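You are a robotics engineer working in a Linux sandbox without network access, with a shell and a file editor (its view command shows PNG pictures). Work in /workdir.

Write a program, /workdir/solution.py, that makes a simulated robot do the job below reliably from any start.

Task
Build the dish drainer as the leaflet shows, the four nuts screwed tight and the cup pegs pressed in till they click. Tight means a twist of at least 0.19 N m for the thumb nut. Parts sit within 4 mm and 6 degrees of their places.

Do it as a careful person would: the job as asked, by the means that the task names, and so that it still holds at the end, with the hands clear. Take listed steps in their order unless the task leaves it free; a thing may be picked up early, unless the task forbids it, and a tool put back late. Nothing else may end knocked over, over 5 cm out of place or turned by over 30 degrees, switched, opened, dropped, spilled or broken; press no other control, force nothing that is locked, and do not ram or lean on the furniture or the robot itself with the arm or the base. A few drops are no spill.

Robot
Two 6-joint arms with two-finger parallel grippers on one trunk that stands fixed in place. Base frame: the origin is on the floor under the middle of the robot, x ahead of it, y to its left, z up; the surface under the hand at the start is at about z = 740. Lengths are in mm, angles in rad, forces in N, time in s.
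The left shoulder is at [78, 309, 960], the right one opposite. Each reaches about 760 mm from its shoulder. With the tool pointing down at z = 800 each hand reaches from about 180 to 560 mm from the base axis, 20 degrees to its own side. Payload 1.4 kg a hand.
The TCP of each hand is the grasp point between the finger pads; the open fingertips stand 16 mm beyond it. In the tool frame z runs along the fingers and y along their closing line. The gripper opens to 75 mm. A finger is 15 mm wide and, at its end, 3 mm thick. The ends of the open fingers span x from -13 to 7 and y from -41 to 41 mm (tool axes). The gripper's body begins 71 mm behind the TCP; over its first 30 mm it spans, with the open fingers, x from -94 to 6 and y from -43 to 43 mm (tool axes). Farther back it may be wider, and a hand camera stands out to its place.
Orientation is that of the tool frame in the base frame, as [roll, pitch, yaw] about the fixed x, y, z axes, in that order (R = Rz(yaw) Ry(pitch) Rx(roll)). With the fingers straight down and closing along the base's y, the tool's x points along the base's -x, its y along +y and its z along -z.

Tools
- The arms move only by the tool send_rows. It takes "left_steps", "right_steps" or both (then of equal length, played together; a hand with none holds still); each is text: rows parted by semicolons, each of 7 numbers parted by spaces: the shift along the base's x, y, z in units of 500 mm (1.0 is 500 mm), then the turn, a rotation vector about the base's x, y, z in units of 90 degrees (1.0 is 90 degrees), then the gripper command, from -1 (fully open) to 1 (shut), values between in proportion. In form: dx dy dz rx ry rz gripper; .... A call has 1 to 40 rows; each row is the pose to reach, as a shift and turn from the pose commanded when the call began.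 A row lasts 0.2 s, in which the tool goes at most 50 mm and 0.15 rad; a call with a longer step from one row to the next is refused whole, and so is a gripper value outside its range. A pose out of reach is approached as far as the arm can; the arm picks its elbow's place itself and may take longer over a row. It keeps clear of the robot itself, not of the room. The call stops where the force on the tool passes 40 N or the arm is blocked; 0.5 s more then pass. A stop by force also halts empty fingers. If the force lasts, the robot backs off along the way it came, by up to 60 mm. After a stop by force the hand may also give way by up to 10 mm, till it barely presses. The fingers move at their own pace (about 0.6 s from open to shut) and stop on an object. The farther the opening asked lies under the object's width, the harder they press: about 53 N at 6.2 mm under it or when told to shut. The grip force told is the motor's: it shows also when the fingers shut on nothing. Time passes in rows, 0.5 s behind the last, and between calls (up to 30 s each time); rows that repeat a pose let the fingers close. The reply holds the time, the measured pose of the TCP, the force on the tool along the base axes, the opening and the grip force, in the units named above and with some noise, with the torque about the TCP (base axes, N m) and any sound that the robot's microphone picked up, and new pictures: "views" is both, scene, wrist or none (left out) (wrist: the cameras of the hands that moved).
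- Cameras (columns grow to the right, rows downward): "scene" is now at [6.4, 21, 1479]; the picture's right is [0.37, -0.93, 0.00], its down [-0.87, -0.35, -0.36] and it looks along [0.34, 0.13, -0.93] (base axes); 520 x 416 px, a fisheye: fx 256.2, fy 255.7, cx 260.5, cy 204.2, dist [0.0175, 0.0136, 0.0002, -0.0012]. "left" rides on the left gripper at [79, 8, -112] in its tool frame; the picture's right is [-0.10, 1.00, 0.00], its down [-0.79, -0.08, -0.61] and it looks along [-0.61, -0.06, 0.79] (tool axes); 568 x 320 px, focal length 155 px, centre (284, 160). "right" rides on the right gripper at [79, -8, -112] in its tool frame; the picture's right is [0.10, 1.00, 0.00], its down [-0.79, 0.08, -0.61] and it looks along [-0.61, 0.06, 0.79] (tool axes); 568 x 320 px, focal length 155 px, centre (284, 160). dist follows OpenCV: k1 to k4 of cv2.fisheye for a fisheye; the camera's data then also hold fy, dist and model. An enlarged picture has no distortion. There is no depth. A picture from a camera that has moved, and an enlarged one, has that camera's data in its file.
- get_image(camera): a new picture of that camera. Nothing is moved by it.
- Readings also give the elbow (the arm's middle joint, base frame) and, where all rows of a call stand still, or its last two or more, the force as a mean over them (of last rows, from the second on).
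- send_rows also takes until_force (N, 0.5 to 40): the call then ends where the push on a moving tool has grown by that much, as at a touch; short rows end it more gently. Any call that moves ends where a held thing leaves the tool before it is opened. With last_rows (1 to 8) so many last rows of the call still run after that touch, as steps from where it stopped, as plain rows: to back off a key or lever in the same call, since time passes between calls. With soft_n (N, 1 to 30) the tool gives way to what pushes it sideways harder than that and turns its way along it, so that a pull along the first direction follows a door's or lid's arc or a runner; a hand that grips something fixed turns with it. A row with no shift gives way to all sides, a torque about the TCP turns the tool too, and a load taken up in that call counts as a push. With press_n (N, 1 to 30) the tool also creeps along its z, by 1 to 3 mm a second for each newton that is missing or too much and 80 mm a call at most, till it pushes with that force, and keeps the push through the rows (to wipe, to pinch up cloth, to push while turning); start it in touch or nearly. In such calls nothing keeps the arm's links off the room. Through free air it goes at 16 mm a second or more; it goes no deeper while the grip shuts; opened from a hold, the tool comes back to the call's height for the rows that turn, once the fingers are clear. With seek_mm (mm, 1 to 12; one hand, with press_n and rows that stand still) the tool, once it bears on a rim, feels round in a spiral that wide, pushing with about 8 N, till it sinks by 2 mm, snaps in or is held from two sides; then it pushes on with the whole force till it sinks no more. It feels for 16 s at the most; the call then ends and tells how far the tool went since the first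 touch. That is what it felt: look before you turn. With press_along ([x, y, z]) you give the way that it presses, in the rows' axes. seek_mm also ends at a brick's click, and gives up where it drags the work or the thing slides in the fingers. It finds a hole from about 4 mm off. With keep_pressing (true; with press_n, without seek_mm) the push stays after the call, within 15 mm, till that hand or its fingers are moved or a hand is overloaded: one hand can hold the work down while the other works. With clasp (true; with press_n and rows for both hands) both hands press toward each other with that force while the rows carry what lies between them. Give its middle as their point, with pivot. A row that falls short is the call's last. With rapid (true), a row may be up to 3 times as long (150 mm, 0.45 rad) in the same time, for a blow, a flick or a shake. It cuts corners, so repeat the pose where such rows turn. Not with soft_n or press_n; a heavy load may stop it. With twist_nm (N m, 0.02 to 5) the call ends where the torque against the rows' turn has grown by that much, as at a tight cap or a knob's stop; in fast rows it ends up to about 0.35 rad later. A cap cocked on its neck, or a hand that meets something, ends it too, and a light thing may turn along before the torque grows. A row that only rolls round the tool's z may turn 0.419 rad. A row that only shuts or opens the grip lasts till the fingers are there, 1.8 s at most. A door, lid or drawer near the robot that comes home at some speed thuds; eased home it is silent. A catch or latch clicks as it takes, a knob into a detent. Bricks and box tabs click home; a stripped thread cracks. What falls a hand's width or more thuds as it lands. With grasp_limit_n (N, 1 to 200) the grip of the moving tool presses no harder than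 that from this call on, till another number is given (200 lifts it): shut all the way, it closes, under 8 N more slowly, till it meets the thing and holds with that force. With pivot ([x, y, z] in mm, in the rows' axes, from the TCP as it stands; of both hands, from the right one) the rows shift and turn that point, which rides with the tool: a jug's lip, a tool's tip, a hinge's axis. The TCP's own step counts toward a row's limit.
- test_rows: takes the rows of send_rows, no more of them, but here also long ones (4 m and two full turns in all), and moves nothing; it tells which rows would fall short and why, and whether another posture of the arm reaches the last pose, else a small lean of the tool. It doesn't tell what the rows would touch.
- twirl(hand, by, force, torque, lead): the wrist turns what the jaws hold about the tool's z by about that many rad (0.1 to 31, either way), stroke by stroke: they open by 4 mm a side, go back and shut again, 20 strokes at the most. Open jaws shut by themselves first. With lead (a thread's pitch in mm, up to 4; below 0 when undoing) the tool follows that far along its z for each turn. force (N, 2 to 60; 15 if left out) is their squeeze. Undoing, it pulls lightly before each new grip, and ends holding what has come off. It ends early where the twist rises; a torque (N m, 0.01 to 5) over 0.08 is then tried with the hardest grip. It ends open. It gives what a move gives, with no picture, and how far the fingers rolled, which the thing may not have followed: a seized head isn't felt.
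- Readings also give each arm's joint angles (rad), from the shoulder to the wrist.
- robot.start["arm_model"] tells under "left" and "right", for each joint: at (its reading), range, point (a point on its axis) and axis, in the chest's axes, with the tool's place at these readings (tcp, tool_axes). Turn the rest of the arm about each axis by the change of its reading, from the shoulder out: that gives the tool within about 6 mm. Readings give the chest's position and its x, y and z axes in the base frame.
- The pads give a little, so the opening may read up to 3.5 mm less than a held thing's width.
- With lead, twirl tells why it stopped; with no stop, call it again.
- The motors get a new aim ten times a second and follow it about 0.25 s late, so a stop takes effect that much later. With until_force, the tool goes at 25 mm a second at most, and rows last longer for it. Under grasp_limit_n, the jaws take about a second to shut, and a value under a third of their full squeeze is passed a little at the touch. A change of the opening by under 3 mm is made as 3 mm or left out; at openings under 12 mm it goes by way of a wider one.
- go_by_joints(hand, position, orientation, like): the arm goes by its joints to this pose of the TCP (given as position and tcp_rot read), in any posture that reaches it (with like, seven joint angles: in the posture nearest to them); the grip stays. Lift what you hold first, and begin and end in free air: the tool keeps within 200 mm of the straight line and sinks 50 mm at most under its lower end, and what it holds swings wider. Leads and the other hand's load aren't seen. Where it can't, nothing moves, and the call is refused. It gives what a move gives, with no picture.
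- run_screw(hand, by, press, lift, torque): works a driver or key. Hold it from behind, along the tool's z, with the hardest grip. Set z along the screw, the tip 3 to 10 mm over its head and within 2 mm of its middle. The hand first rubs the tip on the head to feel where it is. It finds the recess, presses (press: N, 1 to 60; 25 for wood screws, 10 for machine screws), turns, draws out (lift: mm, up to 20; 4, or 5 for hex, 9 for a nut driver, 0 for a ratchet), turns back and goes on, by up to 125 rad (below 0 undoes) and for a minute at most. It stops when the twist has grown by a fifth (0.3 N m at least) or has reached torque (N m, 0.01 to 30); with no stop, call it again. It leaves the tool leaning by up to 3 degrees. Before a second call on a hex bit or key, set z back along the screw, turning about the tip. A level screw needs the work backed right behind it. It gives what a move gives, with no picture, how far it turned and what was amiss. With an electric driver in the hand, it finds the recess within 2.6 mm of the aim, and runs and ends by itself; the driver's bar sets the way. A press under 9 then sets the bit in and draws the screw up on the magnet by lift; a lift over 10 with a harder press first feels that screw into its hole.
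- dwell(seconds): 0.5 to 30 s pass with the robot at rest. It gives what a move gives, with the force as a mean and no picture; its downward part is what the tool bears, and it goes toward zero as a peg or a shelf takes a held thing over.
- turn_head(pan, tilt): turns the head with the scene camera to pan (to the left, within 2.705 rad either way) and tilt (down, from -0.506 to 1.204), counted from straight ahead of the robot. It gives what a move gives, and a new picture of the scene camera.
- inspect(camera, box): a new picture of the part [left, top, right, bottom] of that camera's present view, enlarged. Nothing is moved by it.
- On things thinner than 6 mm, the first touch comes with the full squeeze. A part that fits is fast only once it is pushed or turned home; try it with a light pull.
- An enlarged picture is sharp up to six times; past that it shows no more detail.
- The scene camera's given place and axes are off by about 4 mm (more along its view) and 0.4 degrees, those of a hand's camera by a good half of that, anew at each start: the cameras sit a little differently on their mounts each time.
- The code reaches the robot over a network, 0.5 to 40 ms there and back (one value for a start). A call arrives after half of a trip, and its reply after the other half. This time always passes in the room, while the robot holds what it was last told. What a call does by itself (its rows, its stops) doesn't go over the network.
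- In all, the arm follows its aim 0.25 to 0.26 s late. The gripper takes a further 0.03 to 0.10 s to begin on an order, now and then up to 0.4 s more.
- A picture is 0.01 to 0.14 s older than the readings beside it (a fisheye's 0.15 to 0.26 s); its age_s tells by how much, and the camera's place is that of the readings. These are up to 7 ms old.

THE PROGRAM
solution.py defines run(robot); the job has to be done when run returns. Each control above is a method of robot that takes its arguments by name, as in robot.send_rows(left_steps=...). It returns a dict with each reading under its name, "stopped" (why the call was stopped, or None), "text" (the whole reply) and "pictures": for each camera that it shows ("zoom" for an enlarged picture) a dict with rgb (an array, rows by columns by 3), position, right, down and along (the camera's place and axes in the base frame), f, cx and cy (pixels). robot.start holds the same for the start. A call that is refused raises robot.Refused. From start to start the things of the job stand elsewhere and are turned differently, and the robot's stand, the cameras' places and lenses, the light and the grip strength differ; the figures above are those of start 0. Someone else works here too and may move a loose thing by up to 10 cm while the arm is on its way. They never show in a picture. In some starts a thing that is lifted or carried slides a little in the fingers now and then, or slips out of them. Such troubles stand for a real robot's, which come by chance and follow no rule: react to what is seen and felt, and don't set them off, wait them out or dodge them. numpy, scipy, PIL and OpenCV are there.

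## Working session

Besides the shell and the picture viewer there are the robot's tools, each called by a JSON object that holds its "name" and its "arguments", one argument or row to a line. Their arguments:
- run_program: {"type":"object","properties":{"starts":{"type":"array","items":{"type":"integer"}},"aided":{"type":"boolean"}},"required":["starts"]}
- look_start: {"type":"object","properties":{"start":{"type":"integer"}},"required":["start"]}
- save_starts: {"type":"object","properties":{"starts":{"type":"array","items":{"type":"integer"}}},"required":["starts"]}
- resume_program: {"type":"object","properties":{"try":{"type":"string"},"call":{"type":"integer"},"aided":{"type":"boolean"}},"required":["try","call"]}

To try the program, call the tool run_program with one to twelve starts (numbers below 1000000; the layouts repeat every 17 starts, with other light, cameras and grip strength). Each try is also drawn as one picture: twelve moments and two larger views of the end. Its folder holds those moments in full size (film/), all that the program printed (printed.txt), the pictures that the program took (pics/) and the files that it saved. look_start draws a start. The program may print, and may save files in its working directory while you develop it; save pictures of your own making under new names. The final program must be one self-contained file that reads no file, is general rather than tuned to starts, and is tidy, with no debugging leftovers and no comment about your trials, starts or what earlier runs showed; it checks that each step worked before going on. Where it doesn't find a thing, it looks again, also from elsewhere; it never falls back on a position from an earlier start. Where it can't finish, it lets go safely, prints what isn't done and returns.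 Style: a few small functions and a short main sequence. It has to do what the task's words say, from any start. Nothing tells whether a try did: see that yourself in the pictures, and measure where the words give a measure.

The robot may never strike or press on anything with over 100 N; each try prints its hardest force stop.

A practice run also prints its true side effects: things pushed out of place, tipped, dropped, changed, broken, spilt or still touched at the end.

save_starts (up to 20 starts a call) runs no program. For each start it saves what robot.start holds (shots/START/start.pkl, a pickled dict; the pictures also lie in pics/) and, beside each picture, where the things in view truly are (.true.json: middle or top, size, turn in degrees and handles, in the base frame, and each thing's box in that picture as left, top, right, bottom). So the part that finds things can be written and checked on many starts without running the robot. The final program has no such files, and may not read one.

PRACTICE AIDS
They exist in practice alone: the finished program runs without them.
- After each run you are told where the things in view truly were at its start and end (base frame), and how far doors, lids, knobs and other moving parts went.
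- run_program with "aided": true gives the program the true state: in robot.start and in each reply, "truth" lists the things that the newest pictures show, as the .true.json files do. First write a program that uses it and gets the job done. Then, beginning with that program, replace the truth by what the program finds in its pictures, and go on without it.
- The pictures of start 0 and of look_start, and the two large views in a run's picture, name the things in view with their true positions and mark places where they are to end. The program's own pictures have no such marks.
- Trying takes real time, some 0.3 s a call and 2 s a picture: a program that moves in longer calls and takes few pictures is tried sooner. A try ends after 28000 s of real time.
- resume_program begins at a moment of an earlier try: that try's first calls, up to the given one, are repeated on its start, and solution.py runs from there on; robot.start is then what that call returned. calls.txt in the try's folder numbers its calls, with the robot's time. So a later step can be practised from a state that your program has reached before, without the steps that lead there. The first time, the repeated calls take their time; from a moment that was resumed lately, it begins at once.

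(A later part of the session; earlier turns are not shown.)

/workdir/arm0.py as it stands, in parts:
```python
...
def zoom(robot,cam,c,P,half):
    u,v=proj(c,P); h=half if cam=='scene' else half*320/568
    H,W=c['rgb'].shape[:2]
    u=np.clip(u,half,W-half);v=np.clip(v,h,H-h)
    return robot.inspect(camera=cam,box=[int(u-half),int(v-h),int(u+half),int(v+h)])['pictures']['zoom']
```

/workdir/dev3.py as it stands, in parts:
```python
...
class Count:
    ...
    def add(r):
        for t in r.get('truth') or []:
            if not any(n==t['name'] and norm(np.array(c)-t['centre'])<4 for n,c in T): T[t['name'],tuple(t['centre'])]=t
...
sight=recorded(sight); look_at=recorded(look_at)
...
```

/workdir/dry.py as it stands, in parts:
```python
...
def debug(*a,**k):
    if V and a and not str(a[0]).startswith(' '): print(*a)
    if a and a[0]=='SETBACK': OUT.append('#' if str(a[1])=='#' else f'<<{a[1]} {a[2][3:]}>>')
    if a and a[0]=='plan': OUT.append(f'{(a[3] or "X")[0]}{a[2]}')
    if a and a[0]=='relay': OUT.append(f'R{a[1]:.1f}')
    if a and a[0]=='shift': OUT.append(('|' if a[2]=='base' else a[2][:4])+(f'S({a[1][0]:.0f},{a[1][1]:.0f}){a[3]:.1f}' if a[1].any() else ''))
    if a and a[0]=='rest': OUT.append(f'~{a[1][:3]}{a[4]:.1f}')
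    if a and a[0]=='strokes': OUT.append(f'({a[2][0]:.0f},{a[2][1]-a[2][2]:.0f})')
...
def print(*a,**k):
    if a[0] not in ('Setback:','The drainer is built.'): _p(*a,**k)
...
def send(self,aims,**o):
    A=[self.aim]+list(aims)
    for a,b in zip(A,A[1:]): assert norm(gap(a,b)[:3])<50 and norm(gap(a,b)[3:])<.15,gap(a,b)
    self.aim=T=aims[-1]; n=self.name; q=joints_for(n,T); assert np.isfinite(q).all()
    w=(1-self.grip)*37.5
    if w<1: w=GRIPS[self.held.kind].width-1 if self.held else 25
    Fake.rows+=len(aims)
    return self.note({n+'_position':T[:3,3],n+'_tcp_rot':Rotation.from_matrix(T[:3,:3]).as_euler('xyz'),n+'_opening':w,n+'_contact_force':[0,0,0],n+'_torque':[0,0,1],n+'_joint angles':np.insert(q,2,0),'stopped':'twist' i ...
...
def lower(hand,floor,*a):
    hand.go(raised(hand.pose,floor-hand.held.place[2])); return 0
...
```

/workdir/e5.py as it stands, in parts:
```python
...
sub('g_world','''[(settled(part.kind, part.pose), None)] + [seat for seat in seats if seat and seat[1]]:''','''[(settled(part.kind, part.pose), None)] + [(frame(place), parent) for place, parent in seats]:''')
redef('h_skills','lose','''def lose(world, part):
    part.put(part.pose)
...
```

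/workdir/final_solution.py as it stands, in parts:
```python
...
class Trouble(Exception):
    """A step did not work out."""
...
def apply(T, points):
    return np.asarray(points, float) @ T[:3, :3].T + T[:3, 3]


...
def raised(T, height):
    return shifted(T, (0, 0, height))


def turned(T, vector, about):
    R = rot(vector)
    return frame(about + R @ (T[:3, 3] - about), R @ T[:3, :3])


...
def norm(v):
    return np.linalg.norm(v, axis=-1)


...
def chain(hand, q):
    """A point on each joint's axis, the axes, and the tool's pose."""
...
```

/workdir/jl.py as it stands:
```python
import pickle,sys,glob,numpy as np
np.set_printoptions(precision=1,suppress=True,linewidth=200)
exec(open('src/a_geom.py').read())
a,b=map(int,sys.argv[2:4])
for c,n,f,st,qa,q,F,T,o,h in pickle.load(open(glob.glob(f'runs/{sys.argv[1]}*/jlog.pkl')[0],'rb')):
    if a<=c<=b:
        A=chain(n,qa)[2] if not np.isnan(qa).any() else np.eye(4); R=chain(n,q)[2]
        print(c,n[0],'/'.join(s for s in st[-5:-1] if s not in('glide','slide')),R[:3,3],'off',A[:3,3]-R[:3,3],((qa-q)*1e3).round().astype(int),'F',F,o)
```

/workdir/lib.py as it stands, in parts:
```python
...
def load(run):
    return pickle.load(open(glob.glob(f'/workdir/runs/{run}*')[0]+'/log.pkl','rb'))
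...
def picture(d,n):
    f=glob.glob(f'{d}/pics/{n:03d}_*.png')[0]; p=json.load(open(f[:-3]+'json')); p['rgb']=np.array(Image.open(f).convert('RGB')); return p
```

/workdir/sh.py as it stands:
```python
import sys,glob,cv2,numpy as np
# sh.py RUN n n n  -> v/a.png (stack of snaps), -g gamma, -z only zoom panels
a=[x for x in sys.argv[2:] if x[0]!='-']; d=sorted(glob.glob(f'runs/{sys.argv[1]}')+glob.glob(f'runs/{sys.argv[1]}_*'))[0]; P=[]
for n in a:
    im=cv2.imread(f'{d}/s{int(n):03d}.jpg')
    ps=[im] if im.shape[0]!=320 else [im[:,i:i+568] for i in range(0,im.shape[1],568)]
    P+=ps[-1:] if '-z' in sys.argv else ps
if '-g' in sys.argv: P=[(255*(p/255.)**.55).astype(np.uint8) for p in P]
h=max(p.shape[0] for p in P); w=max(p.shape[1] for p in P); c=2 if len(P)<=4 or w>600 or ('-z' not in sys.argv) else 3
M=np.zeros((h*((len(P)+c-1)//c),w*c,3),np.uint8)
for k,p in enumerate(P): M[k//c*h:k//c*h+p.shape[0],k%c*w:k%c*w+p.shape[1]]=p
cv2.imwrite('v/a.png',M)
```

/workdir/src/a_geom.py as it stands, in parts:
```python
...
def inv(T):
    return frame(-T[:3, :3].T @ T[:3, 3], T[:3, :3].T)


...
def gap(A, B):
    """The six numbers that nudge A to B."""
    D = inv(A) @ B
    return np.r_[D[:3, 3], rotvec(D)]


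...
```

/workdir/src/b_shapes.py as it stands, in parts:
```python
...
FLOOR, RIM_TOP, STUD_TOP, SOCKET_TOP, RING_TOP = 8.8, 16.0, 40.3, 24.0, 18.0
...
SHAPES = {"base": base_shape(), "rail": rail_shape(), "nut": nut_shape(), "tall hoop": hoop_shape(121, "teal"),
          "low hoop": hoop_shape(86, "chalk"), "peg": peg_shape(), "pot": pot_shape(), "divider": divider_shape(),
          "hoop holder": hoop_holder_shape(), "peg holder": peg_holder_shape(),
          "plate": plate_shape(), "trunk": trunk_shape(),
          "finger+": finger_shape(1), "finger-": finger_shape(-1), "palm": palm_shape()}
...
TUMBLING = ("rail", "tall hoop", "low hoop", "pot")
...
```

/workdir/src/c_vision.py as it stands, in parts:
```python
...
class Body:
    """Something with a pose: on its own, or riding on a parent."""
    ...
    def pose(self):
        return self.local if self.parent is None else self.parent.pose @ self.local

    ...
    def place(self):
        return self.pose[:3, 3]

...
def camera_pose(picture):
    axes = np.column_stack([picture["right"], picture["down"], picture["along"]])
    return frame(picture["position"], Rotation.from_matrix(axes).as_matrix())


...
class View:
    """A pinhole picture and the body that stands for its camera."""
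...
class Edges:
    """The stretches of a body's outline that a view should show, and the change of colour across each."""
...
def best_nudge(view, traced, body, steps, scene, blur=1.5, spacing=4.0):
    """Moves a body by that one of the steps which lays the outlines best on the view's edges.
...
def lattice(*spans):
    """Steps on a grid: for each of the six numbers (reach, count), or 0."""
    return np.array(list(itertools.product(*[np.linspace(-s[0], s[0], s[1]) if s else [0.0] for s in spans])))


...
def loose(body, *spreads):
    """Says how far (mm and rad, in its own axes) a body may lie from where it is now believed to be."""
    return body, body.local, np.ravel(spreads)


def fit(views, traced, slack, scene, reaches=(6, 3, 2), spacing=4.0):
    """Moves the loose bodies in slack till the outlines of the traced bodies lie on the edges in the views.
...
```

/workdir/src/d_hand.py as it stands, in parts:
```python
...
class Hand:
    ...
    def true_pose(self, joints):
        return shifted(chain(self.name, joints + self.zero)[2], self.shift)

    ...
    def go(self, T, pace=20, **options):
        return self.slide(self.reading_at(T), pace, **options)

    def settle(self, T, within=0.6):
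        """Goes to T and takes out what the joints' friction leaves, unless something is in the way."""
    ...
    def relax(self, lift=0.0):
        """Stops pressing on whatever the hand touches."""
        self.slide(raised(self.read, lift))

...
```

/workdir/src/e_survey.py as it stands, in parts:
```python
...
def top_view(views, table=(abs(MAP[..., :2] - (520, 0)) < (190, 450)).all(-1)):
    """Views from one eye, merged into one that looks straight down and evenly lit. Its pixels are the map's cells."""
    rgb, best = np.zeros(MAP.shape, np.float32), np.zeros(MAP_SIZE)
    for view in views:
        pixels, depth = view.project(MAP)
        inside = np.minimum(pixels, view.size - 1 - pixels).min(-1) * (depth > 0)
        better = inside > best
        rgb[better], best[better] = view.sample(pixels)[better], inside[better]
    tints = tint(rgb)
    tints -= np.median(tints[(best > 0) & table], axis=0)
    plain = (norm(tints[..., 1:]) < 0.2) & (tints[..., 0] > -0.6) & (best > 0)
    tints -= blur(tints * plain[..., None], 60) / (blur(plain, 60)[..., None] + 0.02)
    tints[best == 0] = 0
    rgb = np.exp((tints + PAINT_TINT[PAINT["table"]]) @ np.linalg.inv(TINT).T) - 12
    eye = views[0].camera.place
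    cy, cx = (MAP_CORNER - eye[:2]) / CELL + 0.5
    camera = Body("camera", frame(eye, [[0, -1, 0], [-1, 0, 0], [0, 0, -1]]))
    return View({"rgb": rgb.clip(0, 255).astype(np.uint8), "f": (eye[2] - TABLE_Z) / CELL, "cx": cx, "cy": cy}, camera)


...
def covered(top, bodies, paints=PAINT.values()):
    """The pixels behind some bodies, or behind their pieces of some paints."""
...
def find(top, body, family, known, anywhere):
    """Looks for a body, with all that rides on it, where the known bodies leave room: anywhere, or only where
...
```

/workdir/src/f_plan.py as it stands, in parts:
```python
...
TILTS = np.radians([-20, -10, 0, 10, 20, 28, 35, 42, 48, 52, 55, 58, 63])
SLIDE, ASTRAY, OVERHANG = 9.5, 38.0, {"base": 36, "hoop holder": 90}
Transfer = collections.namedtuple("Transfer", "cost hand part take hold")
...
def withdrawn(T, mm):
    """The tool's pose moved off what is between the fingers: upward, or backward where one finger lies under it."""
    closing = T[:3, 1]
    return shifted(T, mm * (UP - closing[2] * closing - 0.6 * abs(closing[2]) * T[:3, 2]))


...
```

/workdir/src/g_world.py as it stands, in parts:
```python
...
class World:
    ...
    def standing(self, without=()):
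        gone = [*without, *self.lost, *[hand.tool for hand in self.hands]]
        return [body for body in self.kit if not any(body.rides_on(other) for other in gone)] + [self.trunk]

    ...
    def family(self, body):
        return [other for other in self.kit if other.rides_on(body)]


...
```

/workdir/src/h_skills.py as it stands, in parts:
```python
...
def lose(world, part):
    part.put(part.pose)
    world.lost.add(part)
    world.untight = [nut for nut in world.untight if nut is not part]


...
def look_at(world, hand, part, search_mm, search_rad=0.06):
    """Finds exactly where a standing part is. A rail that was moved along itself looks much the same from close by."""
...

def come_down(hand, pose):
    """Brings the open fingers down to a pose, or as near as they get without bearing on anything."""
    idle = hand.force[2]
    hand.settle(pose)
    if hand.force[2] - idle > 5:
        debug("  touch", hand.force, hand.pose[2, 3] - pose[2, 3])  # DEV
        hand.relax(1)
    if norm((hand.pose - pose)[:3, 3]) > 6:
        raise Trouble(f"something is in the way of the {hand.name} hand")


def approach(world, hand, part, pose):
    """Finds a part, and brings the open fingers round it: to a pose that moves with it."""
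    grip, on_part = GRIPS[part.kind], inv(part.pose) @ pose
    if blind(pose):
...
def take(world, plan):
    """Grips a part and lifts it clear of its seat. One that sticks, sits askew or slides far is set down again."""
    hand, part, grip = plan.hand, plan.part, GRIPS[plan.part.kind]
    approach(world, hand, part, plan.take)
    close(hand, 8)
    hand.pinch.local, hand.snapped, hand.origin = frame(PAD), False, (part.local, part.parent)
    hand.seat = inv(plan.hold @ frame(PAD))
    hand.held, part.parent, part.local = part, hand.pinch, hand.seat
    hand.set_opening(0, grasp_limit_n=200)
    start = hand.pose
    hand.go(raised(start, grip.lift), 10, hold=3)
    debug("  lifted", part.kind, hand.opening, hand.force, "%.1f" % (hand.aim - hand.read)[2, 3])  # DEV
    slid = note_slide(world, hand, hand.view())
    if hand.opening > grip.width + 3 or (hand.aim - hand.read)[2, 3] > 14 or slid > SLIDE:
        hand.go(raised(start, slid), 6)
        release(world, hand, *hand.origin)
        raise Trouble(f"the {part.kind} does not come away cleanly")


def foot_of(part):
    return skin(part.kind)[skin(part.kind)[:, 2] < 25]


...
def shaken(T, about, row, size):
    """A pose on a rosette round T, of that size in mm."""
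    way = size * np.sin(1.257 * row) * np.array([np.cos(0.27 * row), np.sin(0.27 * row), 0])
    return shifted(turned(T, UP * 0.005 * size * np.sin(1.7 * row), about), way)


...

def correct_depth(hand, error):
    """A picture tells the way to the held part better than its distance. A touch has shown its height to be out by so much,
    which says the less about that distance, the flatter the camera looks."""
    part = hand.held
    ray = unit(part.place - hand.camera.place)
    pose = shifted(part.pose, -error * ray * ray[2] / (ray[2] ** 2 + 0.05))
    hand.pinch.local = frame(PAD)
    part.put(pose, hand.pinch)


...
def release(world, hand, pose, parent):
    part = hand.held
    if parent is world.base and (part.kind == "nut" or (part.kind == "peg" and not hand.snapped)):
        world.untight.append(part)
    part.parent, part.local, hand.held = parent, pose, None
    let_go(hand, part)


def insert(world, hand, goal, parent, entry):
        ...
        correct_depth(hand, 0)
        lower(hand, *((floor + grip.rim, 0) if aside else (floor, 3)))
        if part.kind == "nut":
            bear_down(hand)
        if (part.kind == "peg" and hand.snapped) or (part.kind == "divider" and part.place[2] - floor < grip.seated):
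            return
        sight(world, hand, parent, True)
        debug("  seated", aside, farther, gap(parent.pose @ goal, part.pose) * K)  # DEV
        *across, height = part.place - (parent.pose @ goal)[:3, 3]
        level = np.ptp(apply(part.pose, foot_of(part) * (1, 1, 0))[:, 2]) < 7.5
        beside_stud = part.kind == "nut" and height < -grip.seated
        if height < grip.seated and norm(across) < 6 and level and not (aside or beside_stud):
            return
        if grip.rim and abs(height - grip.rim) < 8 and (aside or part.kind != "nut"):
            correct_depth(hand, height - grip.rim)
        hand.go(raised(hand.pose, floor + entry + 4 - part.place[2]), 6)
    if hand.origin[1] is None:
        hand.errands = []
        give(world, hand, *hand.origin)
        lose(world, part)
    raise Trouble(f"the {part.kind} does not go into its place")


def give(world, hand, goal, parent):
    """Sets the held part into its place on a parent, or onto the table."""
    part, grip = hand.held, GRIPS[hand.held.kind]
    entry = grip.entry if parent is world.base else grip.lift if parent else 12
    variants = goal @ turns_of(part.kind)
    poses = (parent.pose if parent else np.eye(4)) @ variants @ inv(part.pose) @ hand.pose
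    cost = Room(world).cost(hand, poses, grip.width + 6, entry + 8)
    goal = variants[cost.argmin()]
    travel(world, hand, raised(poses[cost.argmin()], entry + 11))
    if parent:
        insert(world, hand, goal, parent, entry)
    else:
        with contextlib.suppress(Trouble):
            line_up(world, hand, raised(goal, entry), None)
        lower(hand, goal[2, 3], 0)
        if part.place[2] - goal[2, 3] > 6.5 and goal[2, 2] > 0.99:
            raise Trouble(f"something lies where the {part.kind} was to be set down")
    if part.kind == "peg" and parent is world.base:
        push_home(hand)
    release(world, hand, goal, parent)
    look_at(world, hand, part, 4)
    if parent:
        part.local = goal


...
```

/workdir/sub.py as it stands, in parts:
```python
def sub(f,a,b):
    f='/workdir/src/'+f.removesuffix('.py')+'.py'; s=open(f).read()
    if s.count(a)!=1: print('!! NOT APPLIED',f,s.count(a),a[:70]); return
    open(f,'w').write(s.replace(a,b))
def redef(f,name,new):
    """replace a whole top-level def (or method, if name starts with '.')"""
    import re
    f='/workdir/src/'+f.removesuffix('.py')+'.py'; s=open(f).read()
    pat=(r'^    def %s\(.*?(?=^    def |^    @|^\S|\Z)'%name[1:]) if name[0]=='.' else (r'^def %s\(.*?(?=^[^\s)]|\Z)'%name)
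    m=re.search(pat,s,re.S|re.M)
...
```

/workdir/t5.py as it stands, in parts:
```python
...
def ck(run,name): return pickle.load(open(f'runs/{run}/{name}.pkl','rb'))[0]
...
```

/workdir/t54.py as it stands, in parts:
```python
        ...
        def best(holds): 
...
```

```bash
cd /workdir; grep -n -E "pot|HEARD|SETBACK" runs/067_start220/debug.txt | cut -c1-150 | sed -e 's/wrist:\[[^]]*\]//; s/base:\[[^]]*\]//; s/rail:\[[^]]*\]//g' | head -40; cat runs/067_start220/printed.txt | head -20 | cut -c1-200
```

```text
8:find pot 0.67 [ 251.1 -434.5  740. ]
121:SETBACK the rail is not where it was ['<lambda>', 'build', 'do_step', 'add_next', '<genexpr>', 'add_part', 'carry', 'take', 'approach', 'g', 'look
126:check pot 0.63 [ 251.1 -434.5  740. ]
717:HEARD ['heard: snap']
755:HEARD ['heard: snap']
792:HEARD ['heard: snap']
798:CHECKPOINT pot 1561
800:CHECKPOINT pot1 1561
801:plan pot 0.0 right [ 251.1 -434.5  740. ] [100.  -66.    8.8]
802:  look {'pot': 0.97}  pot:[-0.4 -0.9 -0.   0.  -0.   0. ]
804:  TRUE pot stand [-13.4  -7.3  -0. ] tilt 0 
805:  look {'pot': 0.1}  pot:[-0.5 -0.  -0.   0.  -0.   0. ]
807:  TRUE pot stand [-26.3  -9.3  -7. ] tilt 43 
808:SETBACK the pot is not where it was ['<lambda>', 'build', 'do_step', 'add_next', '<genexpr>', 'add_part', 'carry', 'take', 'approach', 'g', 'look_
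813:find pot 0.16 [ 156.8 -383.7  740. ]
815:find pot 0.22 [258.3  -3.6 740. ]
817:find pot 0.07 [165.9  88.7 740. ]
819:find pot 0.15 [ 564.5 -310.   740. ]
821:find pot 0.07 [696.9  62.7 740. ]
823:find pot 0.18 [841.2 443.  740. ]
825:find pot 0.1 [284.3 113.  740. ]
827:find pot 0.11 [ 574.3 -310.1  740. ]
829:find pot 0.22 [161.7 297.4 740. ]
831:find pot 0.09 [ 585.8 -305.9  740. ]
833:find pot 0.12 [715.9   4.5 740. ]
835:find pot 0.12 [597.6 -98.  740. ]
837:find pot 0.04 [646.7 361.6 740. ]
839:fallen pot 0.67 [ 227.2 -440.4  766.1] tilt 91 [([238.0, -433.0, 768.0], 90)]
846:CHECKPOINT pot 1699
848:CHECKPOINT pot1 1699
849:plan pot 8.8 right [ 187.2 -441.4  768. ] [100.  -66.    8.8]
851:  look {'pot': 0.96}  pot:[ -1.2   1.1  -1.2 -26.  -20.4  14.1]
853:  TRUE pot stand [-16.   -6.4  -2.7] tilt 90 
854:  look {'pot': 0.66}  pot:[ -0.3   1.4  -0.1  19.3 -21.8   7.6]
856:  TRUE pot stand [-16.2  -4.7  -3.7] tilt 90 
857:  there pot [-2.1  0.5  1.3] [ 0.  -0.4 -0.4  0.1  2.7 -8.2]
858:  lifted pot 55.0 [-0.7 -0.4 -1. ] 1.4
861:  look {'pot': 0.81}  pinch:[ 1.1  0.2 -0.8 -2.2  3.   3. ]
863:  TRUE pot held [-10.1  -8.1  -0.6] tilt 178 
866:  look {'pot': 0.59}  pot:[ 0.9  0.9 -0.  -0.   0.   0. ]
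Setback: the rail is not where it was
Setback: the pot is not where it was
numpy/_core/fromnumeric.py:3860: RuntimeWarning: Mean of empty slice.
  return _methods._mean(a, axis=axis, dtype=dtype,
numpy/_core/_methods.py:136: RuntimeWarning: invalid value encountered in divide
  ret = um.true_divide(
solution.py:804: RuntimeWarning: invalid value encountered in cast
  return View({"rgb": rgb.clip(0, 255).astype(np.uint8), "f": (eye[2] - TABLE_Z) / CELL, "cx": cx, "cy": cy}, camera)
Setback: the divider does not go into its place
Setback: the divider does not go into its place
Setback: the divider does not go into its place
Setback: the divider does not go into its place
Setback: the divider does not go into its place
Setback: the divider does not go into its place
Setback: the divider does not go into its place
Not done: divider not built in
real time 5153
```

```bash
cd /workdir; sed -n 800,868p runs/067_start220/debug.txt | grep -E "\[s" | tr '\n' ' '; python jl.py 067_start220 1561 1578; python sh.py 067_start220 $(sed -n 800,808p runs/067_start220/debug.txt | grep -oP "\[s\K\d+") $(sed -n 839,842p runs/067_start220/debug.txt | grep -oP "\[s\K\d+" | head -1)
```

```text
   [s156 c1569]    [s157 c1572]    [s158 c1587]    [s159 c1592]    [s160 c1601]    [s161 c1609]    [s162 c1617]    [s163 c1626]    [s164 c1634]    [s165 c1641]    [s166 c1648]    [s167 c1654]    [s168 c1660]    [s169 c1666]    [s170 c1672]    [s171 c1688]    [s172 c1699]    [s173 c1704]    [s174 c1709]    [s175 c1723]    [s176 c1735] 1562 l move/go [314.2 108.6 893.1] off [ 2.3 -0.9  0.3] [ -4  15 -21  14  -6 -11] F [-2.1  0.9 -1.8] 22.5
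1563 l park/move/swing [ 205.3  536.5 1067.5] off [ 1.4 -0.9  0.1] [ 2 -1  1  0 -6  2] F [-2.4 -2.8 -4.6] 22.5
1564 l move/go [ 116.7  536.9 1022.3] off [ 2.2 -0.8  0.9] [  1  -4   0   0 -12   1] F [0.6 1.  1.1] 22.5
1565 r move/go [ 201.8 -549.1 1069.8] off [0.2 0.2 1.3] [ -1   4 -10   9  -2   5] F [-1.8  1.8 -2. ] 17.8
1566 r travel/move/swing [ 255.8 -439.5  994.7] off [-0.6  2.   0.1] [ 2 -4  4  4 -2  9] F [-0.6  1.   2.2] 74.7
1567 r move/go [ 256.  -439.5  845.5] off [ 0.1  1.1 -0.2] [ 1 -1  3  0 -3  8] F [-0.2  0.1  1.5] 74.7
1568 r approach/g/look_at/view [ 256.  -439.5  845.5] off [ 0.1  1.1 -0.2] [ 1 -1  3  0 -3  8] F [-0.3 -0.9  2. ] 74.7
1570 r come_down/settle [ 240.6 -445.4  818. ] off [ 0.4 -0.4 -0.4] [-5  3  0 -3 -6  5] F [0.8 0.2 0.9] 74.7
1571 r approach/g/look_at/view [ 240.6 -445.3  818. ] off [ 0.4 -0.5 -0.4] [-5  3  0 -3 -6  4] F [0.2 0.6 1.9] 74.7
1573 l back_off/relax [ 115.4  537.6 1022.2] off [ 1.3 -0.7  0.1] [ 3 -3  2 -1 -4  2] F [-0.5 -2.8 -2.2] 22.5
1574 r back_off/relax [ 241.1 -445.   818. ] off [-0.5 -0.3  0. ] [-4 -2  2 -2 -1  1] F [-2.7  2.1  1.1] 74.8
1575 r back_off/go [ 241.2 -445.7  856.7] off [-0.1  1.   1.1] [ 2 -6  1  5  1 11] F [ 0.6 -0.3 -1.9] 74.7
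1576 r move/go [ 241.4 -445.1 1004.6] off [-1.   0.2  1.7] [-4 -1 -5  9 -2  3] F [-1.6  1.7 -1.2] 74.7
1577 r park/move/swing [ 204.5 -547.6 1069. ] off [-2.1 -1.1  2.2] [ -7   2 -11   8   3   0] F [-1.   3.2 -3. ] 74.7
1578 r move/go [ 108.2 -552.7 1025.7] off [-0.4 -0.4  0.1] [ 1 -1  1 -3  4  3] F [ 0.4 -2.2  2. ] 74.7
```

View /workdir/v/a.png

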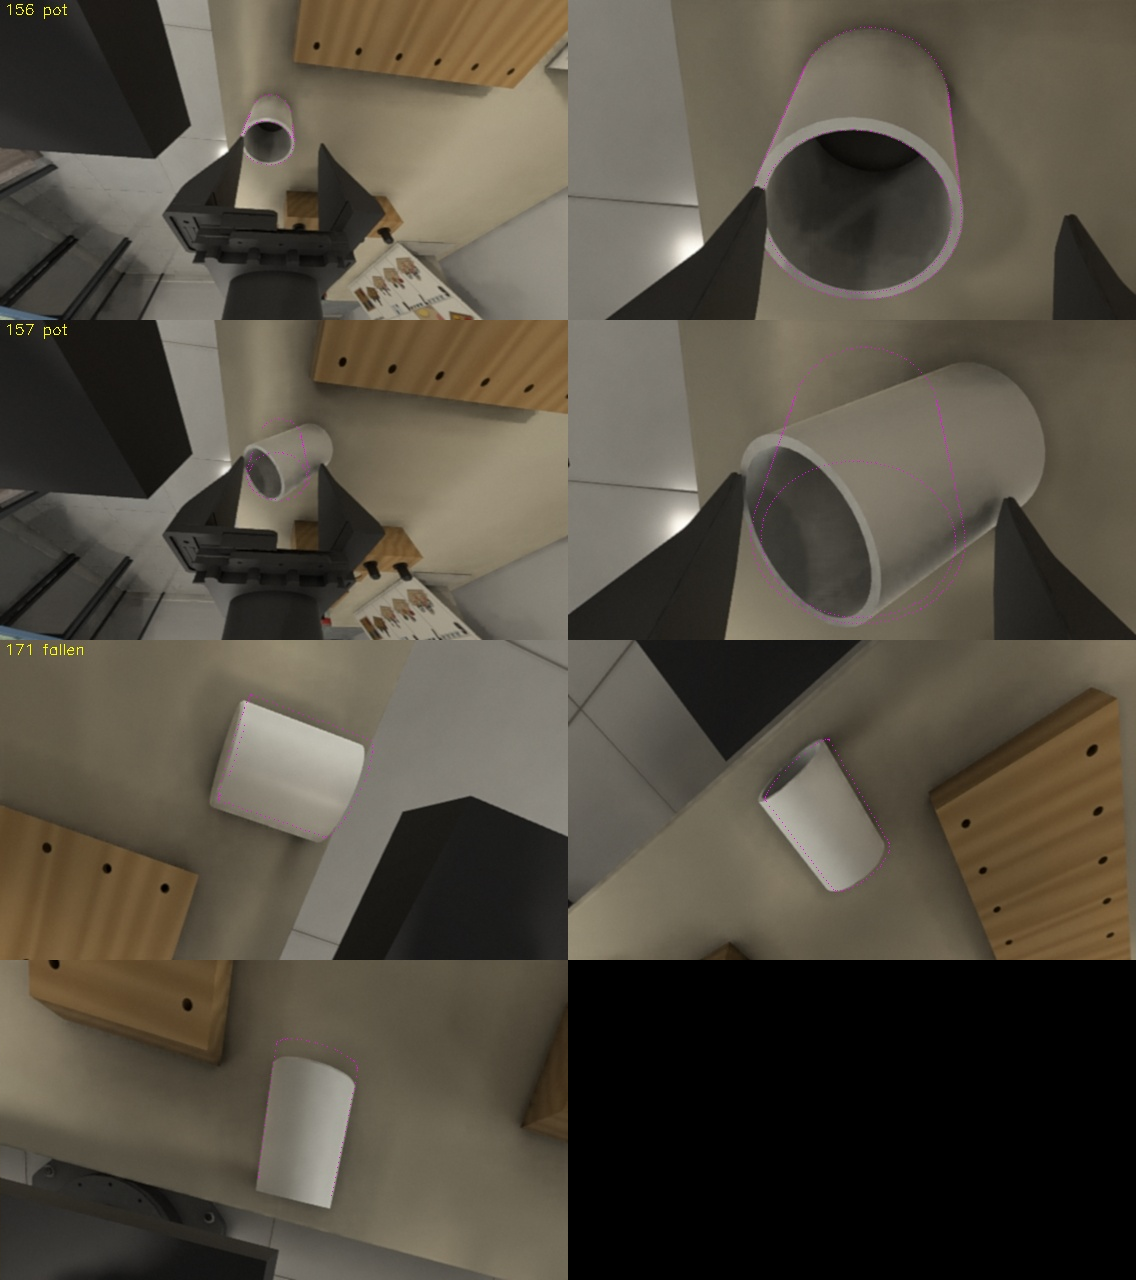

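```bash
cd /workdir; grep -n "^def withdrawn" -A6 src/*.py; grep -n "^def gap" -A5 src/a_geom.py; grep -n "^def tumbled_poses" -B22 -A62 src/e_survey.py | cut -d- -f2- | cut -c1-170
```

```text
src/f_plan.py:31:def withdrawn(T, mm):
src/f_plan.py-32-    """The tool's pose moved off what is between the fingers: upward, or backward where one finger lies under it."""
src/f_plan.py-33-    closing = T[:3, 1]
src/f_plan.py-34-    return shifted(T, mm * (UP - closing[2] * closing - 0.6 * abs(closing[2]) * T[:3, 2]))
src/f_plan.py-35-
src/f_plan.py-36-
src/f_plan.py-37-def tilt_cost(poses):
87:def gap(A, B):
88-    """The six numbers that nudge A to B."""
89-    D = inv(A) @ B
90-    return np.r_[D[:3, 3], rotvec(D)]
91-
92-
    wire = skin(part.kind)[skin(part.kind)[:, 2] < main.corners[:, 2].min() - 5][::4] - main.centre
    maps = [[evidence(top, paint, known) for paint in (main.paint, PAINT["steel"])] for top in tops]

    def on_map(top, poses, points):
        rays = carried(poses, points) - top.camera.place
        return top.camera.place[:2] + rays[..., :2] * (TABLE_Z - top.camera.place[2]) / np.minimum(rays[..., 2:], -1)

    def rate(poses, mm):
        score = np.minimum(carried(poses, np.vstack([tips, wire]))[..., 2].min(1) - TABLE_Z + 3, 0) / 50
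        for top, (paint, steel) in zip(tops, maps):
            points, paint = on_map(top, poses, tips), blur(paint, mm)
            ring = np.take_along_axis(points, (points @ ways.T).argmax(1)[..., None], 1)
            run = np.roll(ring, -1, 1) - ring
            out = unit(run)[..., ::-1] * (1, -1) * (3 + mm / 2)
            step = sum(paint[cells_of(ring + u * run - out)] - paint[cells_of(ring + u * run + out)] for u in (0.17, 0.5, 0.83))
            score += np.average(step, 1, norm(run) + 1e-6) / 3 / len(tops)
            score += 0.6 * blur(steel, mm)[cells_of(on_map(top, poses, wire))].sum(1) / max(len(wire), 1) / len(tops)
        return score - norm(poses[:, :2, 3] - part.place[:2]) / 2500

    return rate


197:def tumbled_poses(tops, part, known, count):
    """The best rated poses of a part that may lie any way round, not far from where it was."""
    rng, main, rate = np.random.default_rng(0), part.solids[0], pose_rating(tops, part, known)
    weights = blur(evidence(tops[0], main.paint, known), 4).ravel() ** 3 * np.exp(-norm(MAP - part.place).ravel() / 80) + 1e-15
    spots = MAP.reshape(-1, 3)[rng.choice(weights.size, 40000, p=weights / weights.sum())]
    poses, levers = np.tile(np.eye(4), (len(spots), 1, 1)), [norm(np.cross(axis, skin(part.kind) - main.centre)).max() for axis in np.eye(3)]
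    poses[:, :3, :3] = Rotation.from_quat(rng.normal(size=(len(spots), 4))).as_matrix()
    poses[:, :3, 3] = tops[0].at_height(tops[0].project(spots)[0], TABLE_Z + 130 * rng.random((len(spots), 1)) ** 2)
    for keep, mm in zip((600, 500, 400, 300, 250, 200, 150, 120, 100, 80, 60, 50), np.geomspace(8, 1.5, 12)):
        poses = poses[np.argsort(-rate(poses, mm))[:keep]]
        steps = rng.normal(size=(keep * 40, 6)) * mm * rng.random((keep * 40, 1)) * np.r_[3, 3, 3, 5 / np.array(levers)]
        steps[::40], trials = 0, np.repeat(poses, 40, 0)
        trials[:, :3, 3] += steps[:, :3]
        trials[:, :3, :3] = trials[:, :3, :3] @ rot(steps[:, 3:])
        poses = trials[40 * np.arange(keep) + rate(trials, mm).reshape(keep, 40).argmax(1)]
    poses, chosen = poses[np.argsort(-rate(poses, 1.5))] @ frame(-main.centre), []
    for pose in poses:
        if all(norm(apply(pose, skin(part.kind)).mean(0) - apply(other, skin(part.kind)).mean(0)) > 4 for other in chosen):
            chosen.append(pose)
    return chosen[:count]


def settled(kind, pose):
    """The pose in which a part rests on the table, on the side that is lowest now."""
    up, middle = pose[2, :3], apply(pose, skin(kind).mean(0))
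    sides = [UP, unit(up * (1, 1, 0))] if kind in ROUND else np.eye(3)
    side = max(sides, key=lambda side: abs(side @ up))
    side = pose[:3, :3] @ side * np.sign(side @ up)
    pose = turned(pose, unit(np.cross(side, UP)) * np.arccos(min(side[2], 1)), middle)
    return raised(pose, TABLE_Z - apply(pose, skin(kind))[:, 2].min())


def find_tumbled(tops, views, part, known):
    """Fits a part, in whatever pose, to some views. Returns the share of its outline that they show."""
    trials, centre = [], part.solids[0].centre
    alike = [turned(np.eye(4), (angle, 0, 0), centre) for angle in {"pot": (0, np.pi), "rail": (0, np.pi / 2)}.get(part.kind, [0])]
    guesses = tumbled_poses(tops, part, known, 5)
    for guess, turn in itertools.product(guesses + [settled(part.kind, pose) for pose in guesses], alike):
        part.local, cameras = guess @ turn, [loose(view.camera, 1.5, 1.5, 1.5, 0.005, 0.005, 0.005) for view in views]
        share = fit(views, [part], [loose(part, 6, 6, 6, 0.15, 0.15, 0.15)] + cameras, known + [part], (6, 4, 3, 2))[0][part]
        length = sum(len(Edges(part, view, known + [part]).points) for view in views)
        trials.append(((share - 0.4) * length, share, part.local))
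        for camera, before, _ in cameras:
            camera.local = before
    _, share, part.local = max(trials, key=lambda trial: trial[0])
    return share
```

```bash
cd /workdir; python - <<'E'
exec(open('sub.py').read())
redef('h_skills','come_down','''
def come_down(hand, pose):
    """Brings the open fingers in line with a pose, and down to it, or as near as they get without bearing on anything."""
    above = min([withdrawn(pose, mm) for mm in range(50)], key=lambda T: norm((T - hand.pose)[:3, 3]))
    if norm((above - hand.pose)[:3, 3]) > 3.5:
        hand.go(above, 10)
    idle = hand.force[2]
    hand.settle(pose)
    if hand.force[2] - idle > 5:
        debug("  touch", hand.force, hand.pose[2, 3] - pose[2, 3])  # DEV
        hand.relax(1)
    if norm((hand.pose - pose)[:3, 3]) > 6:
        raise Trouble(f"something is in the way of the {hand.name} hand")
''')
sub('h_skills','(hand.aim - hand.read)[2, 3] > 14 or slid > SLIDE:','hand.force[2] < -HEAVY or slid > SLIDE:')
sub('f_plan','SLIDE, ASTRAY, OVERHANG = 9.5, 38.0, {','HEAVY, SLIDE, ASTRAY, OVERHANG = 6.0, 9.5, 38.0, {')
sub('h_skills','''def correct_depth(hand, error):''','''def hoist(hand, height):
    """Lifts the held part. Where the load shows that it takes along what it is stuck in, it is lowered again and shaken loose.
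    Tells whether it came free."""
    start = hand.pose
    for _ in range(3):
        hand.go(raised(start, height), 6)
        if hand.force[2] > -HEAVY:
            return True
        debug("HOOKED", hand.force, CALLS[0])  # DEV
        hand.go(start, 6)
        hand.send([shaken(raised(hand.aim, row / 3), hand.held.place, row, 4) for row in range(40)])
    hand.go(start, 6)
    return False


def seating(part, target):
    """How far a part is beside a target, how high over it, and how much its foot slants, in mm."""
    *across, height = part.place - target[:3, 3]
    return norm(across), height, np.ptp(apply(part.pose, foot_of(part) * (1, 1, 0))[:, 2])


def ease_down(world, hand, goal):
    """A rail that binds with both ends on the studs is set level, and lowered again."""
    rail = hand.held
    for _ in range(3):
        target = world.base.pose @ goal
        across, height, slant = seating(rail, target)
        if across < 3.5 and 7 < height + slant / 2 < STUD_TOP - FLOOR - 4:
            debug("  ease %.1f %.1f" % (height, slant))  # DEV
            hand.go(raised(target, height) @ inv(rail.pose) @ hand.pose, 6)
            lower(hand, target[2, 3], 3)
            sight(world, hand, world.base, True)


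def correct_depth(hand, error):''')
sub('h_skills','''        *across, height = part.place - (parent.pose @ goal)[:3, 3]
        level = np.ptp(apply(part.pose, foot_of(part) * (1, 1, 0))[:, 2]) < 7.5
        beside_stud = part.kind == "nut" and height < -grip.seated
        if height < grip.seated and norm(across) < 6 and level and not (aside or beside_stud):
''','''        if part.kind == "rail":
            ease_down(world, hand, goal)
        across, height, slant = seating(part, parent.pose @ goal)
        beside_stud = part.kind == "nut" and height < -grip.seated
        if height < grip.seated and across < 6 and slant < 7.5 and not (aside or beside_stud):
''')
sub('h_skills','''        hand.go(raised(hand.pose, floor + entry + 4 - part.place[2]), 6)
''','''        if not hoist(hand, floor + entry + 4 - part.place[2]):
            return
''')
sub('h_skills','''    release(world, hand, goal, parent)
    look_at(world, hand, part, 4)
''','''    release(world, hand, goal, parent)
    world.unseen[part] = 2 * (part.kind in TUMBLING)
    look_at(world, hand, part, 4)
''')
sub('h_skills','''            with contextlib.suppress(Trouble):
                hand.go(clear, 8)
            return
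''','''            with contextlib.suppress(Trouble):
                if hand.held and not hoist(hand, height):
                    release(world, hand, part.pose, None)
                    lose(world, part)
                hand.go(clear, 8)
            return
''')
sub('e_survey','tints -= np.median(tints[(best > 0) & table], axis=0)','tints -= np.median(tints[(best > 0) & table if best[table].any() else best >= best.max() / 2], axis=0)')
E
grep -h "^fallen" runs/0[3-6]*/debug.txt | cut -c1-130 | grep -c . ; grep "^fallen pot" runs/0[3-6]*/debug.txt | cut -c1-150; grep -n "top_view(" src/*.py | cut -c1-140
```

```text
38
runs/061_start176/debug.txt:fallen pot 0.90 [ 557.3 -123.2  762.4] tilt 90 [([557.0, -121.0, 767.0], 90)]
runs/067_start220/debug.txt:fallen pot 0.67 [ 227.2 -440.4  766.1] tilt 91 [([238.0, -433.0, 768.0], 90)]
src/e_survey.py:11:def top_view(views, table=(abs(MAP[..., :2] - (520, 0)) < (190, 450)).all(-1)):
src/g_world.py:90:        top, plate = top_view(views), Body("plate", np.eye(4))
src/g_world.py:95:    return top_view(views)
src/g_world.py:121:                top = top_view([hand.view()])
src/g_world.py:137:        tops.append(top_view([view], world.table & ~covered(top_view([view]), known)))
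```

```bash
cd /workdir; cat t5.py | head -20; grep -n -E "^ ?16(7|8)[0-9]" runs/067_start220/calls.txt | cut -c1-110; python jl.py 067_start220 1673 1690 | cut -c1-80; ls runs/067_start220/pics | wc -l; ls runs/067_start220/pics | sed -n 1,6p
```

```text
exec(open('lib.py').read())
import __main__
Body.__setstate__=lambda s,d:s.__dict__.update(d,solids=SHAPES.get(d['kind'],[]))
def ck(run,name): return pickle.load(open(f'runs/{run}/{name}.pkl','rb'))[0]
def roompic(w,fn='v/a.png'):
    H=Room(w).heights-TABLE_Z; im=np.dstack([np.clip(H*2+60*(H>0),0,255)]*3).astype(np.uint8); im[...,0]=np.where(w.table&(H==0),120,im[...,0]); cv2.imwrite(fn,im[30:,100:650])
1670:1670 3312.2 s send_rows
1671:1671 3313.1 s send_rows
1672:1672 3313.9 s send_rows
1673:1673 3324.1 s send_rows
1674:1674 3326.6 s send_rows
1675:1675 3329.4 s send_rows
1676:1676 3337.9 s send_rows
1677:1677 3339.4 s send_rows
1678:1678 3341.0 s send_rows
1679:1679 3341.7 s send_rows
1680:1680 3342.1 s inspect
1681:1681 3350.3 s send_rows
1682:1682 3351.8 s send_rows
1683:1683 3352.5 s send_rows
1684:1684 3352.9 s inspect
1685:1685 3360.6 s send_rows
1686:1686 3363.3 s send_rows
1687:1687 3364.1 s send_rows
1688:1688 3364.5 s inspect
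1689:1689 3376.3 s send_rows
1673 l park/move/swing [ 205.   536.8 1067.7] off [ 1.7 -1.2 -0.1] [  1  -3   4 
1674 l move/go [ 116.3  536.9 1023.2] off [ 2.6 -0.8 -0. ] [  2  -7   6  -6 -14 
1675 r move/go [ 202.5 -549.4 1072.4] off [ 0.1  0.4 -0.7] [-1  3 -1  3 -1 12] F
1677 r travel/move/swing [ 333.9 -285.8 1006.7] off [-1.4  0.8 -0.9] [ 8 -2  7 -
1678 r move/go [ 291.6 -285.1  983.8] off [0.7 0.4 0.8] [ 4  0 -2 -2  5  8] F [-
1679 r <lambda>/get_ready/search_fallen/view [ 291.7 -284.9  983.8] off [0.6 0.2
1681 r travel/move/swing [ 266.1 -432.   986.7] off [-0.4  0.9  0.4] [-1 -3  1  
1682 r move/go [ 226.6 -433.6  967. ] off [-1.5  0.2 -0.5] [-5 -8  7 -2 -2  1] F
1683 r <lambda>/get_ready/search_fallen/view [ 226.5 -433.6  966.9] off [-1.4  0
1685 r travel/move/swing [ 227.1 -480.6 1020.2] off [-0.6  0.5  0.1] [-4 -2  2  
1686 r move/go [ 131.5 -484.3  971.2] off [-1.3  0.1 -0.1] [-9  1  1  2 -3 -2] F
1687 r <lambda>/get_ready/search_fallen/view [ 131.5 -484.3  971.2] off [-1.3  0
1689 r park/move/swing [ 108.2 -552.5 1025.4] off [-0.4 -0.6  0.4] [ 0  2 -3  0 
1690 r move/go [ 108.2 -552.5 1025.4] off [-0.4 -0.6  0.4] [ 0  2 -3  0  3  2] F
2334
000_left.json
000_left.png
000_right.json
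000_right.png
000_scene.json
000_scene.png
```

```bash
cd /workdir; cat > t.py <<'E'
exec(open('t5.py').read())
import json
run='067_start220'; w=ck(run,'pot'); h=w.hands[1]; pot=[b for b in w.kit if b.kind=='pot'][0]
J={r[0]:r for r in pickle.load(open(f'runs/{run}/jlog.pkl','rb'))}
P=sorted(glob.glob(f'runs/{run}/pics/*.json'),key=lambda f:int(os.path.basename(f).split('_')[0]))
views=[];tops=[]; w.lost.add(pot); known=w.standing()
for c in (1679,1683,1687):
    q=J[c][5]; cam=chain('right',q)[2]@h.camera.local
    fs=[f for f in P if norm(np.array(json.load(open(f))['position'])-cam[:3,3])<5]
    pics=[picture(f'runs/{run}',int(os.path.basename(f).split('_')[0])) for f in fs[:2]]
    C=Body('camera',h.true_pose(q)@h.camera.local); v=View(pics[0],C); views.append(View(pics[1],C))
    tops.append(top_view([v], w.table & ~covered(top_view([v]), known)))
start=pot.local; print(start[:3,2])
centre=pot.solids[0].centre
for k in (1,2,4):
  for ang in (0,np.pi):
    pot.local=start@turned(np.eye(4),(ang,0,0),centre); cams=[loose(v.camera,*(k*np.array([1.5]*3+[0.005]*3))) for v in views]
    share=fit(views,[pot],[loose(pot,6,6,6,.15,.15,.15)]+cams,known+[pot],(6,4,3,2))[0][pot]
    L=sum(len(Edges(pot,v,known+[pot]).points) for v in views)
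    print(k,ang,round(share,2),L,(share-.4)*L,apply(pot.pose,centre))
    for c,b,_ in cams: c.local=b
  for ang in (0,np.pi):
    tot=0
    for v in views:
        pot.local=start@turned(np.eye(4),(ang,0,0),centre)
        best_nudge(v,[pot],pot,lattice((8,5),(8,5),(16,9),0,0,0),known+[pot],spacing=3)
        s=fit([v],[pot],[loose(pot,6,6,6,.1,.1,.1)],known+[pot],(6,4,3,2))[0][pot]; L=len(Edges(pot,v,known+[pot]).points); tot+=(s-.4)*L; print('   ',round(s,2),L,end='')
    print(' per view',ang,tot)
E
python t.py
```

```text
[ 1.    0.03 -0.  ]
1 0 0.43 312 9.491262135922321 [ 227.41 -442.29  765.04]
1 3.141592653589793 0.54 311 42.985350318471326 [ 226.06 -442.37  768.06]
    0.76 127    0.96 100    1.0 100 per view 0 161.2
    0.88 101    0.91 128    1.0 86 per view 3.141592653589793 165.0
2 0 0.68 319 88.36894409937885 [ 227.65 -440.32  768.21]
2 3.141592653589793 0.54 313 44.25859872611464 [ 226.54 -441.95  768.28]
    0.76 127    0.96 100    1.0 100 per view 0 161.2
    0.88 101    0.91 128    1.0 86 per view 3.141592653589793 165.0
4 0 0.73 327 106.83354037267081 [ 227.5  -440.09  769.08]
4 3.141592653589793 0.54 313 45.34487179487177 [ 226.86 -441.53  768.39]
    0.76 127    0.96 100    1.0 100 per view 0 161.2
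    0.88 101    0.91 128    1.0 86 per view 3.141592653589793 165.0
```

```bash
cd /workdir; cat > t.py <<'E'
exec(open('t5.py').read())
import json,sys
for run in sys.argv[1:]:
    w=ck(run,'rail2'); hb=w.holders[0]; ref=hb.local
    Z=sorted(glob.glob(f'runs/{run}/pics/*zoom.png'),key=lambda f:int(os.path.basename(f).split('_')[0]))[:8]
    pics=[picture(f'runs/{run}',int(os.path.basename(f).split('_')[0])) for f in Z]
    top=top_view([View(p,Body('camera',camera_pose(p),w.head)) for p in pics]); out=[]
    w.lost=set(w.kit[1:11])
    for tr in (0,5):
        for s in SHAPES['hoop holder'][1:]: s.traced=tr
        for anywhere in (True,False):
            hb.local=ref; q=find(top,hb,w.family(hb),w.standing(),anywhere); out.append('%.2f %s'%(q,(gap(ref,hb.local)*[1,1,1,1,1,57])[[0,1,5]].round(1)))
    print(run[-3:],*out,flush=True)
E
(timeout 400 python t.py 067_start{204,205,207,209,210,212} > v/h1.txt 2>&1 & timeout 400 python t.py 067_start{213,214,216,217,218,220} > v/h2.txt 2>&1; wait); cat v/h1.txt v/h2.txt
```

```text
204 0.58 [0. 0. 0.] 0.58 [ 0.  -0.1  0. ] 0.58 [-0.  -0.1  0.1] 0.58 [-0.  -0.1  0.1]
205 0.48 [0. 0. 0.] 0.49 [0. 0. 0.] 0.47 [ 0.1 -0.1  0. ] 0.49 [ 0.1 -0.1  0. ]
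207 0.52 [0. 0. 0.] 0.53 [ 0.   0.1 -0. ] 0.52 [ 0.  -0.1  0. ] 0.53 [ 0.  0. -0.]
209 0.48 [ 0.1 -0.2  0.1] 0.46 [ 0.1 -0.2  0.1] 0.48 [ 0.1 -0.2  0.1] 0.46 [ 0.1 -0.2  0.1]
210 0.52 [0. 0. 0.] 0.49 [ 0.1 -0.1 -0. ] 0.52 [-0.  0.  0.] 0.49 [ 0.1 -0.1 -0. ]
212 0.50 [-0.  0. -0.] 0.52 [-0.  0.  0.] 0.51 [ 0. -0. -0.] 0.52 [ 0.  0. -0.]
213 0.46 [0. 0. 0.] 0.50 [ 0.1 -0.  -0. ] 0.46 [ 0. -0. -0.] 0.50 [ 0.1 -0.  -0. ]
214 0.49 [0. 0. 0.] 0.43 [ 0.  0. -0.] 0.49 [-0.1  0.1  0. ] 0.42 [-0.1  0.1  0. ]
216 0.50 [ 0. -0.  0.] 0.48 [-0.  0. -0.] 0.50 [-0. -0. -0.] 0.48 [-0. -0. -0.]
217 0.44 [0. 0. 0.] 0.45 [-0. -0. -0.] 0.45 [-0.   0.1  0.1] 0.45 [-0.   0.1 -0. ]
218 0.45 [0. 0. 0.] 0.40 [-0.   0.2 -0.2] 0.44 [-0.1  0.1 -0.1] 0.40 [-0.1  0.2 -0.2]
220 0.55 [0. 0. 0.] 0.58 [ 0.  -0.  -0.1] 0.55 [ 0.  -0.1 -0. ] 0.56 [ 0.  -0.1 -0.1]
```

```bash
cd /workdir; f=runs/067_start209/debug.txt; n=$(grep -n "nut does not go" $f | head -1 | cut -d: -f1); m=$(head -$n $f | grep -n "^plan" | tail -1 | cut -d: -f1); sed -n "$m,${n}p" $f | grep -E "plan|seated|TRUE|lifted|lower|bear|\[s" | awk '/TRUE/{t=$0; next} /\[s/{s=$1; next} /lower/{print s, t; sub(/.*lower/,"  lower",$0)} {print}' | cut -c1-120 | head -70
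```

```text
plan nut 0.3 left [378.3 351.8 740. ] [125.  -2.  35.]
  lifted nut 24.4 [ 2.2  1.3 -1.6] 0.0
[s59   TRUE nut held [-5.7 -5.9  3.7] tilt 3  rel [ 5.1 -1.3  3.7]
  lower 3.4 1 4.5;
  bear 1.1 [ 3.1 -1.9  7.4]
  seated 6 0 [0.7 5.9 9.8 1.6 1.3 0.1]
[s63   TRUE nut held [-4.6 -4.7  0.6] tilt 2  rel [4.7 0.6 0.6]
  lower 6.2 6 2.1;
  bear 1.7 [-4.5  3.9  6.1]
  seated 0 0 [-1.6 -0.7  6.3 -4.1  7.6  1. ]
[s67   TRUE nut held [-4.7 -5.   0.2] tilt 2  rel [5.4 0.8 0.2]
  lower 5.9 6 1.5;
  bear 0.8 [ 2.9 -2.1  5.7]
  seated 0 0 [ -1.8  -2.4   6.4 -10.2   6.6   1. ]
[s71   TRUE nut held [-4.5 -5.3  0.7] tilt 2  rel [5.6 1.1 0.7]
  lower 6.2 6 2.2;
  bear 0.8 [ 2.2 -3.2  6.8]
  seated 0 0 [-2.3 -0.9  6.7 -9.3 13.6  2.5]
[s75   TRUE nut held [-5.3 -4.7  0.5] tilt 2  rel [5.4 0.5 0.5]
  lower 5.8 6 3.8;
  bear 1.2 [ 3.1 -2.4  7.7]
  seated 0 2.5 [ -0.5  -3.4   6.4 -11.2  15.3   3. ]
[s79   TRUE nut held [-4.5 -4.3  0.8] tilt 2  rel [5.4 1.1 0.8]
  lower 3.0 1 1.4;
  bear 1.5 [ 3.3 -2.7  4.6]
  seated 0 -2.5 [ -5.9  -3.    2.3 -12.3  15.2   7.2]
[s83   TRUE nut held [-4.9 -5.2  2.6] tilt 1  rel [ 5.7 -0.7  2.6]
  lower 7.0 6 5.0;
  bear 0.9 [ 1.8 -2.2 11.3]
  seated 0 5 [ 1.5 -2.2  8.  -3.7 20.3 -3.3]
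[s87   TRUE nut held [-5.7 -5.2  2.7] tilt 1  rel [ 6.1 -1.4  2.7]
  lower 8.2 6 0.0;
  bear 4.2 [-1.9  0.7  1.9]
  bear 2.8 [ 1.6 -2.5  4.5]
  bear 0.9 [ 2.5 -3.9  8.9]
  seated 0 -5 [ -6.2  -3.3   2.2 -19.   -8.4   3.2]
[s89   TRUE nut held [-4.6  2.9 -3.8] tilt 3 
  lower -3.6 1 6.7;
```

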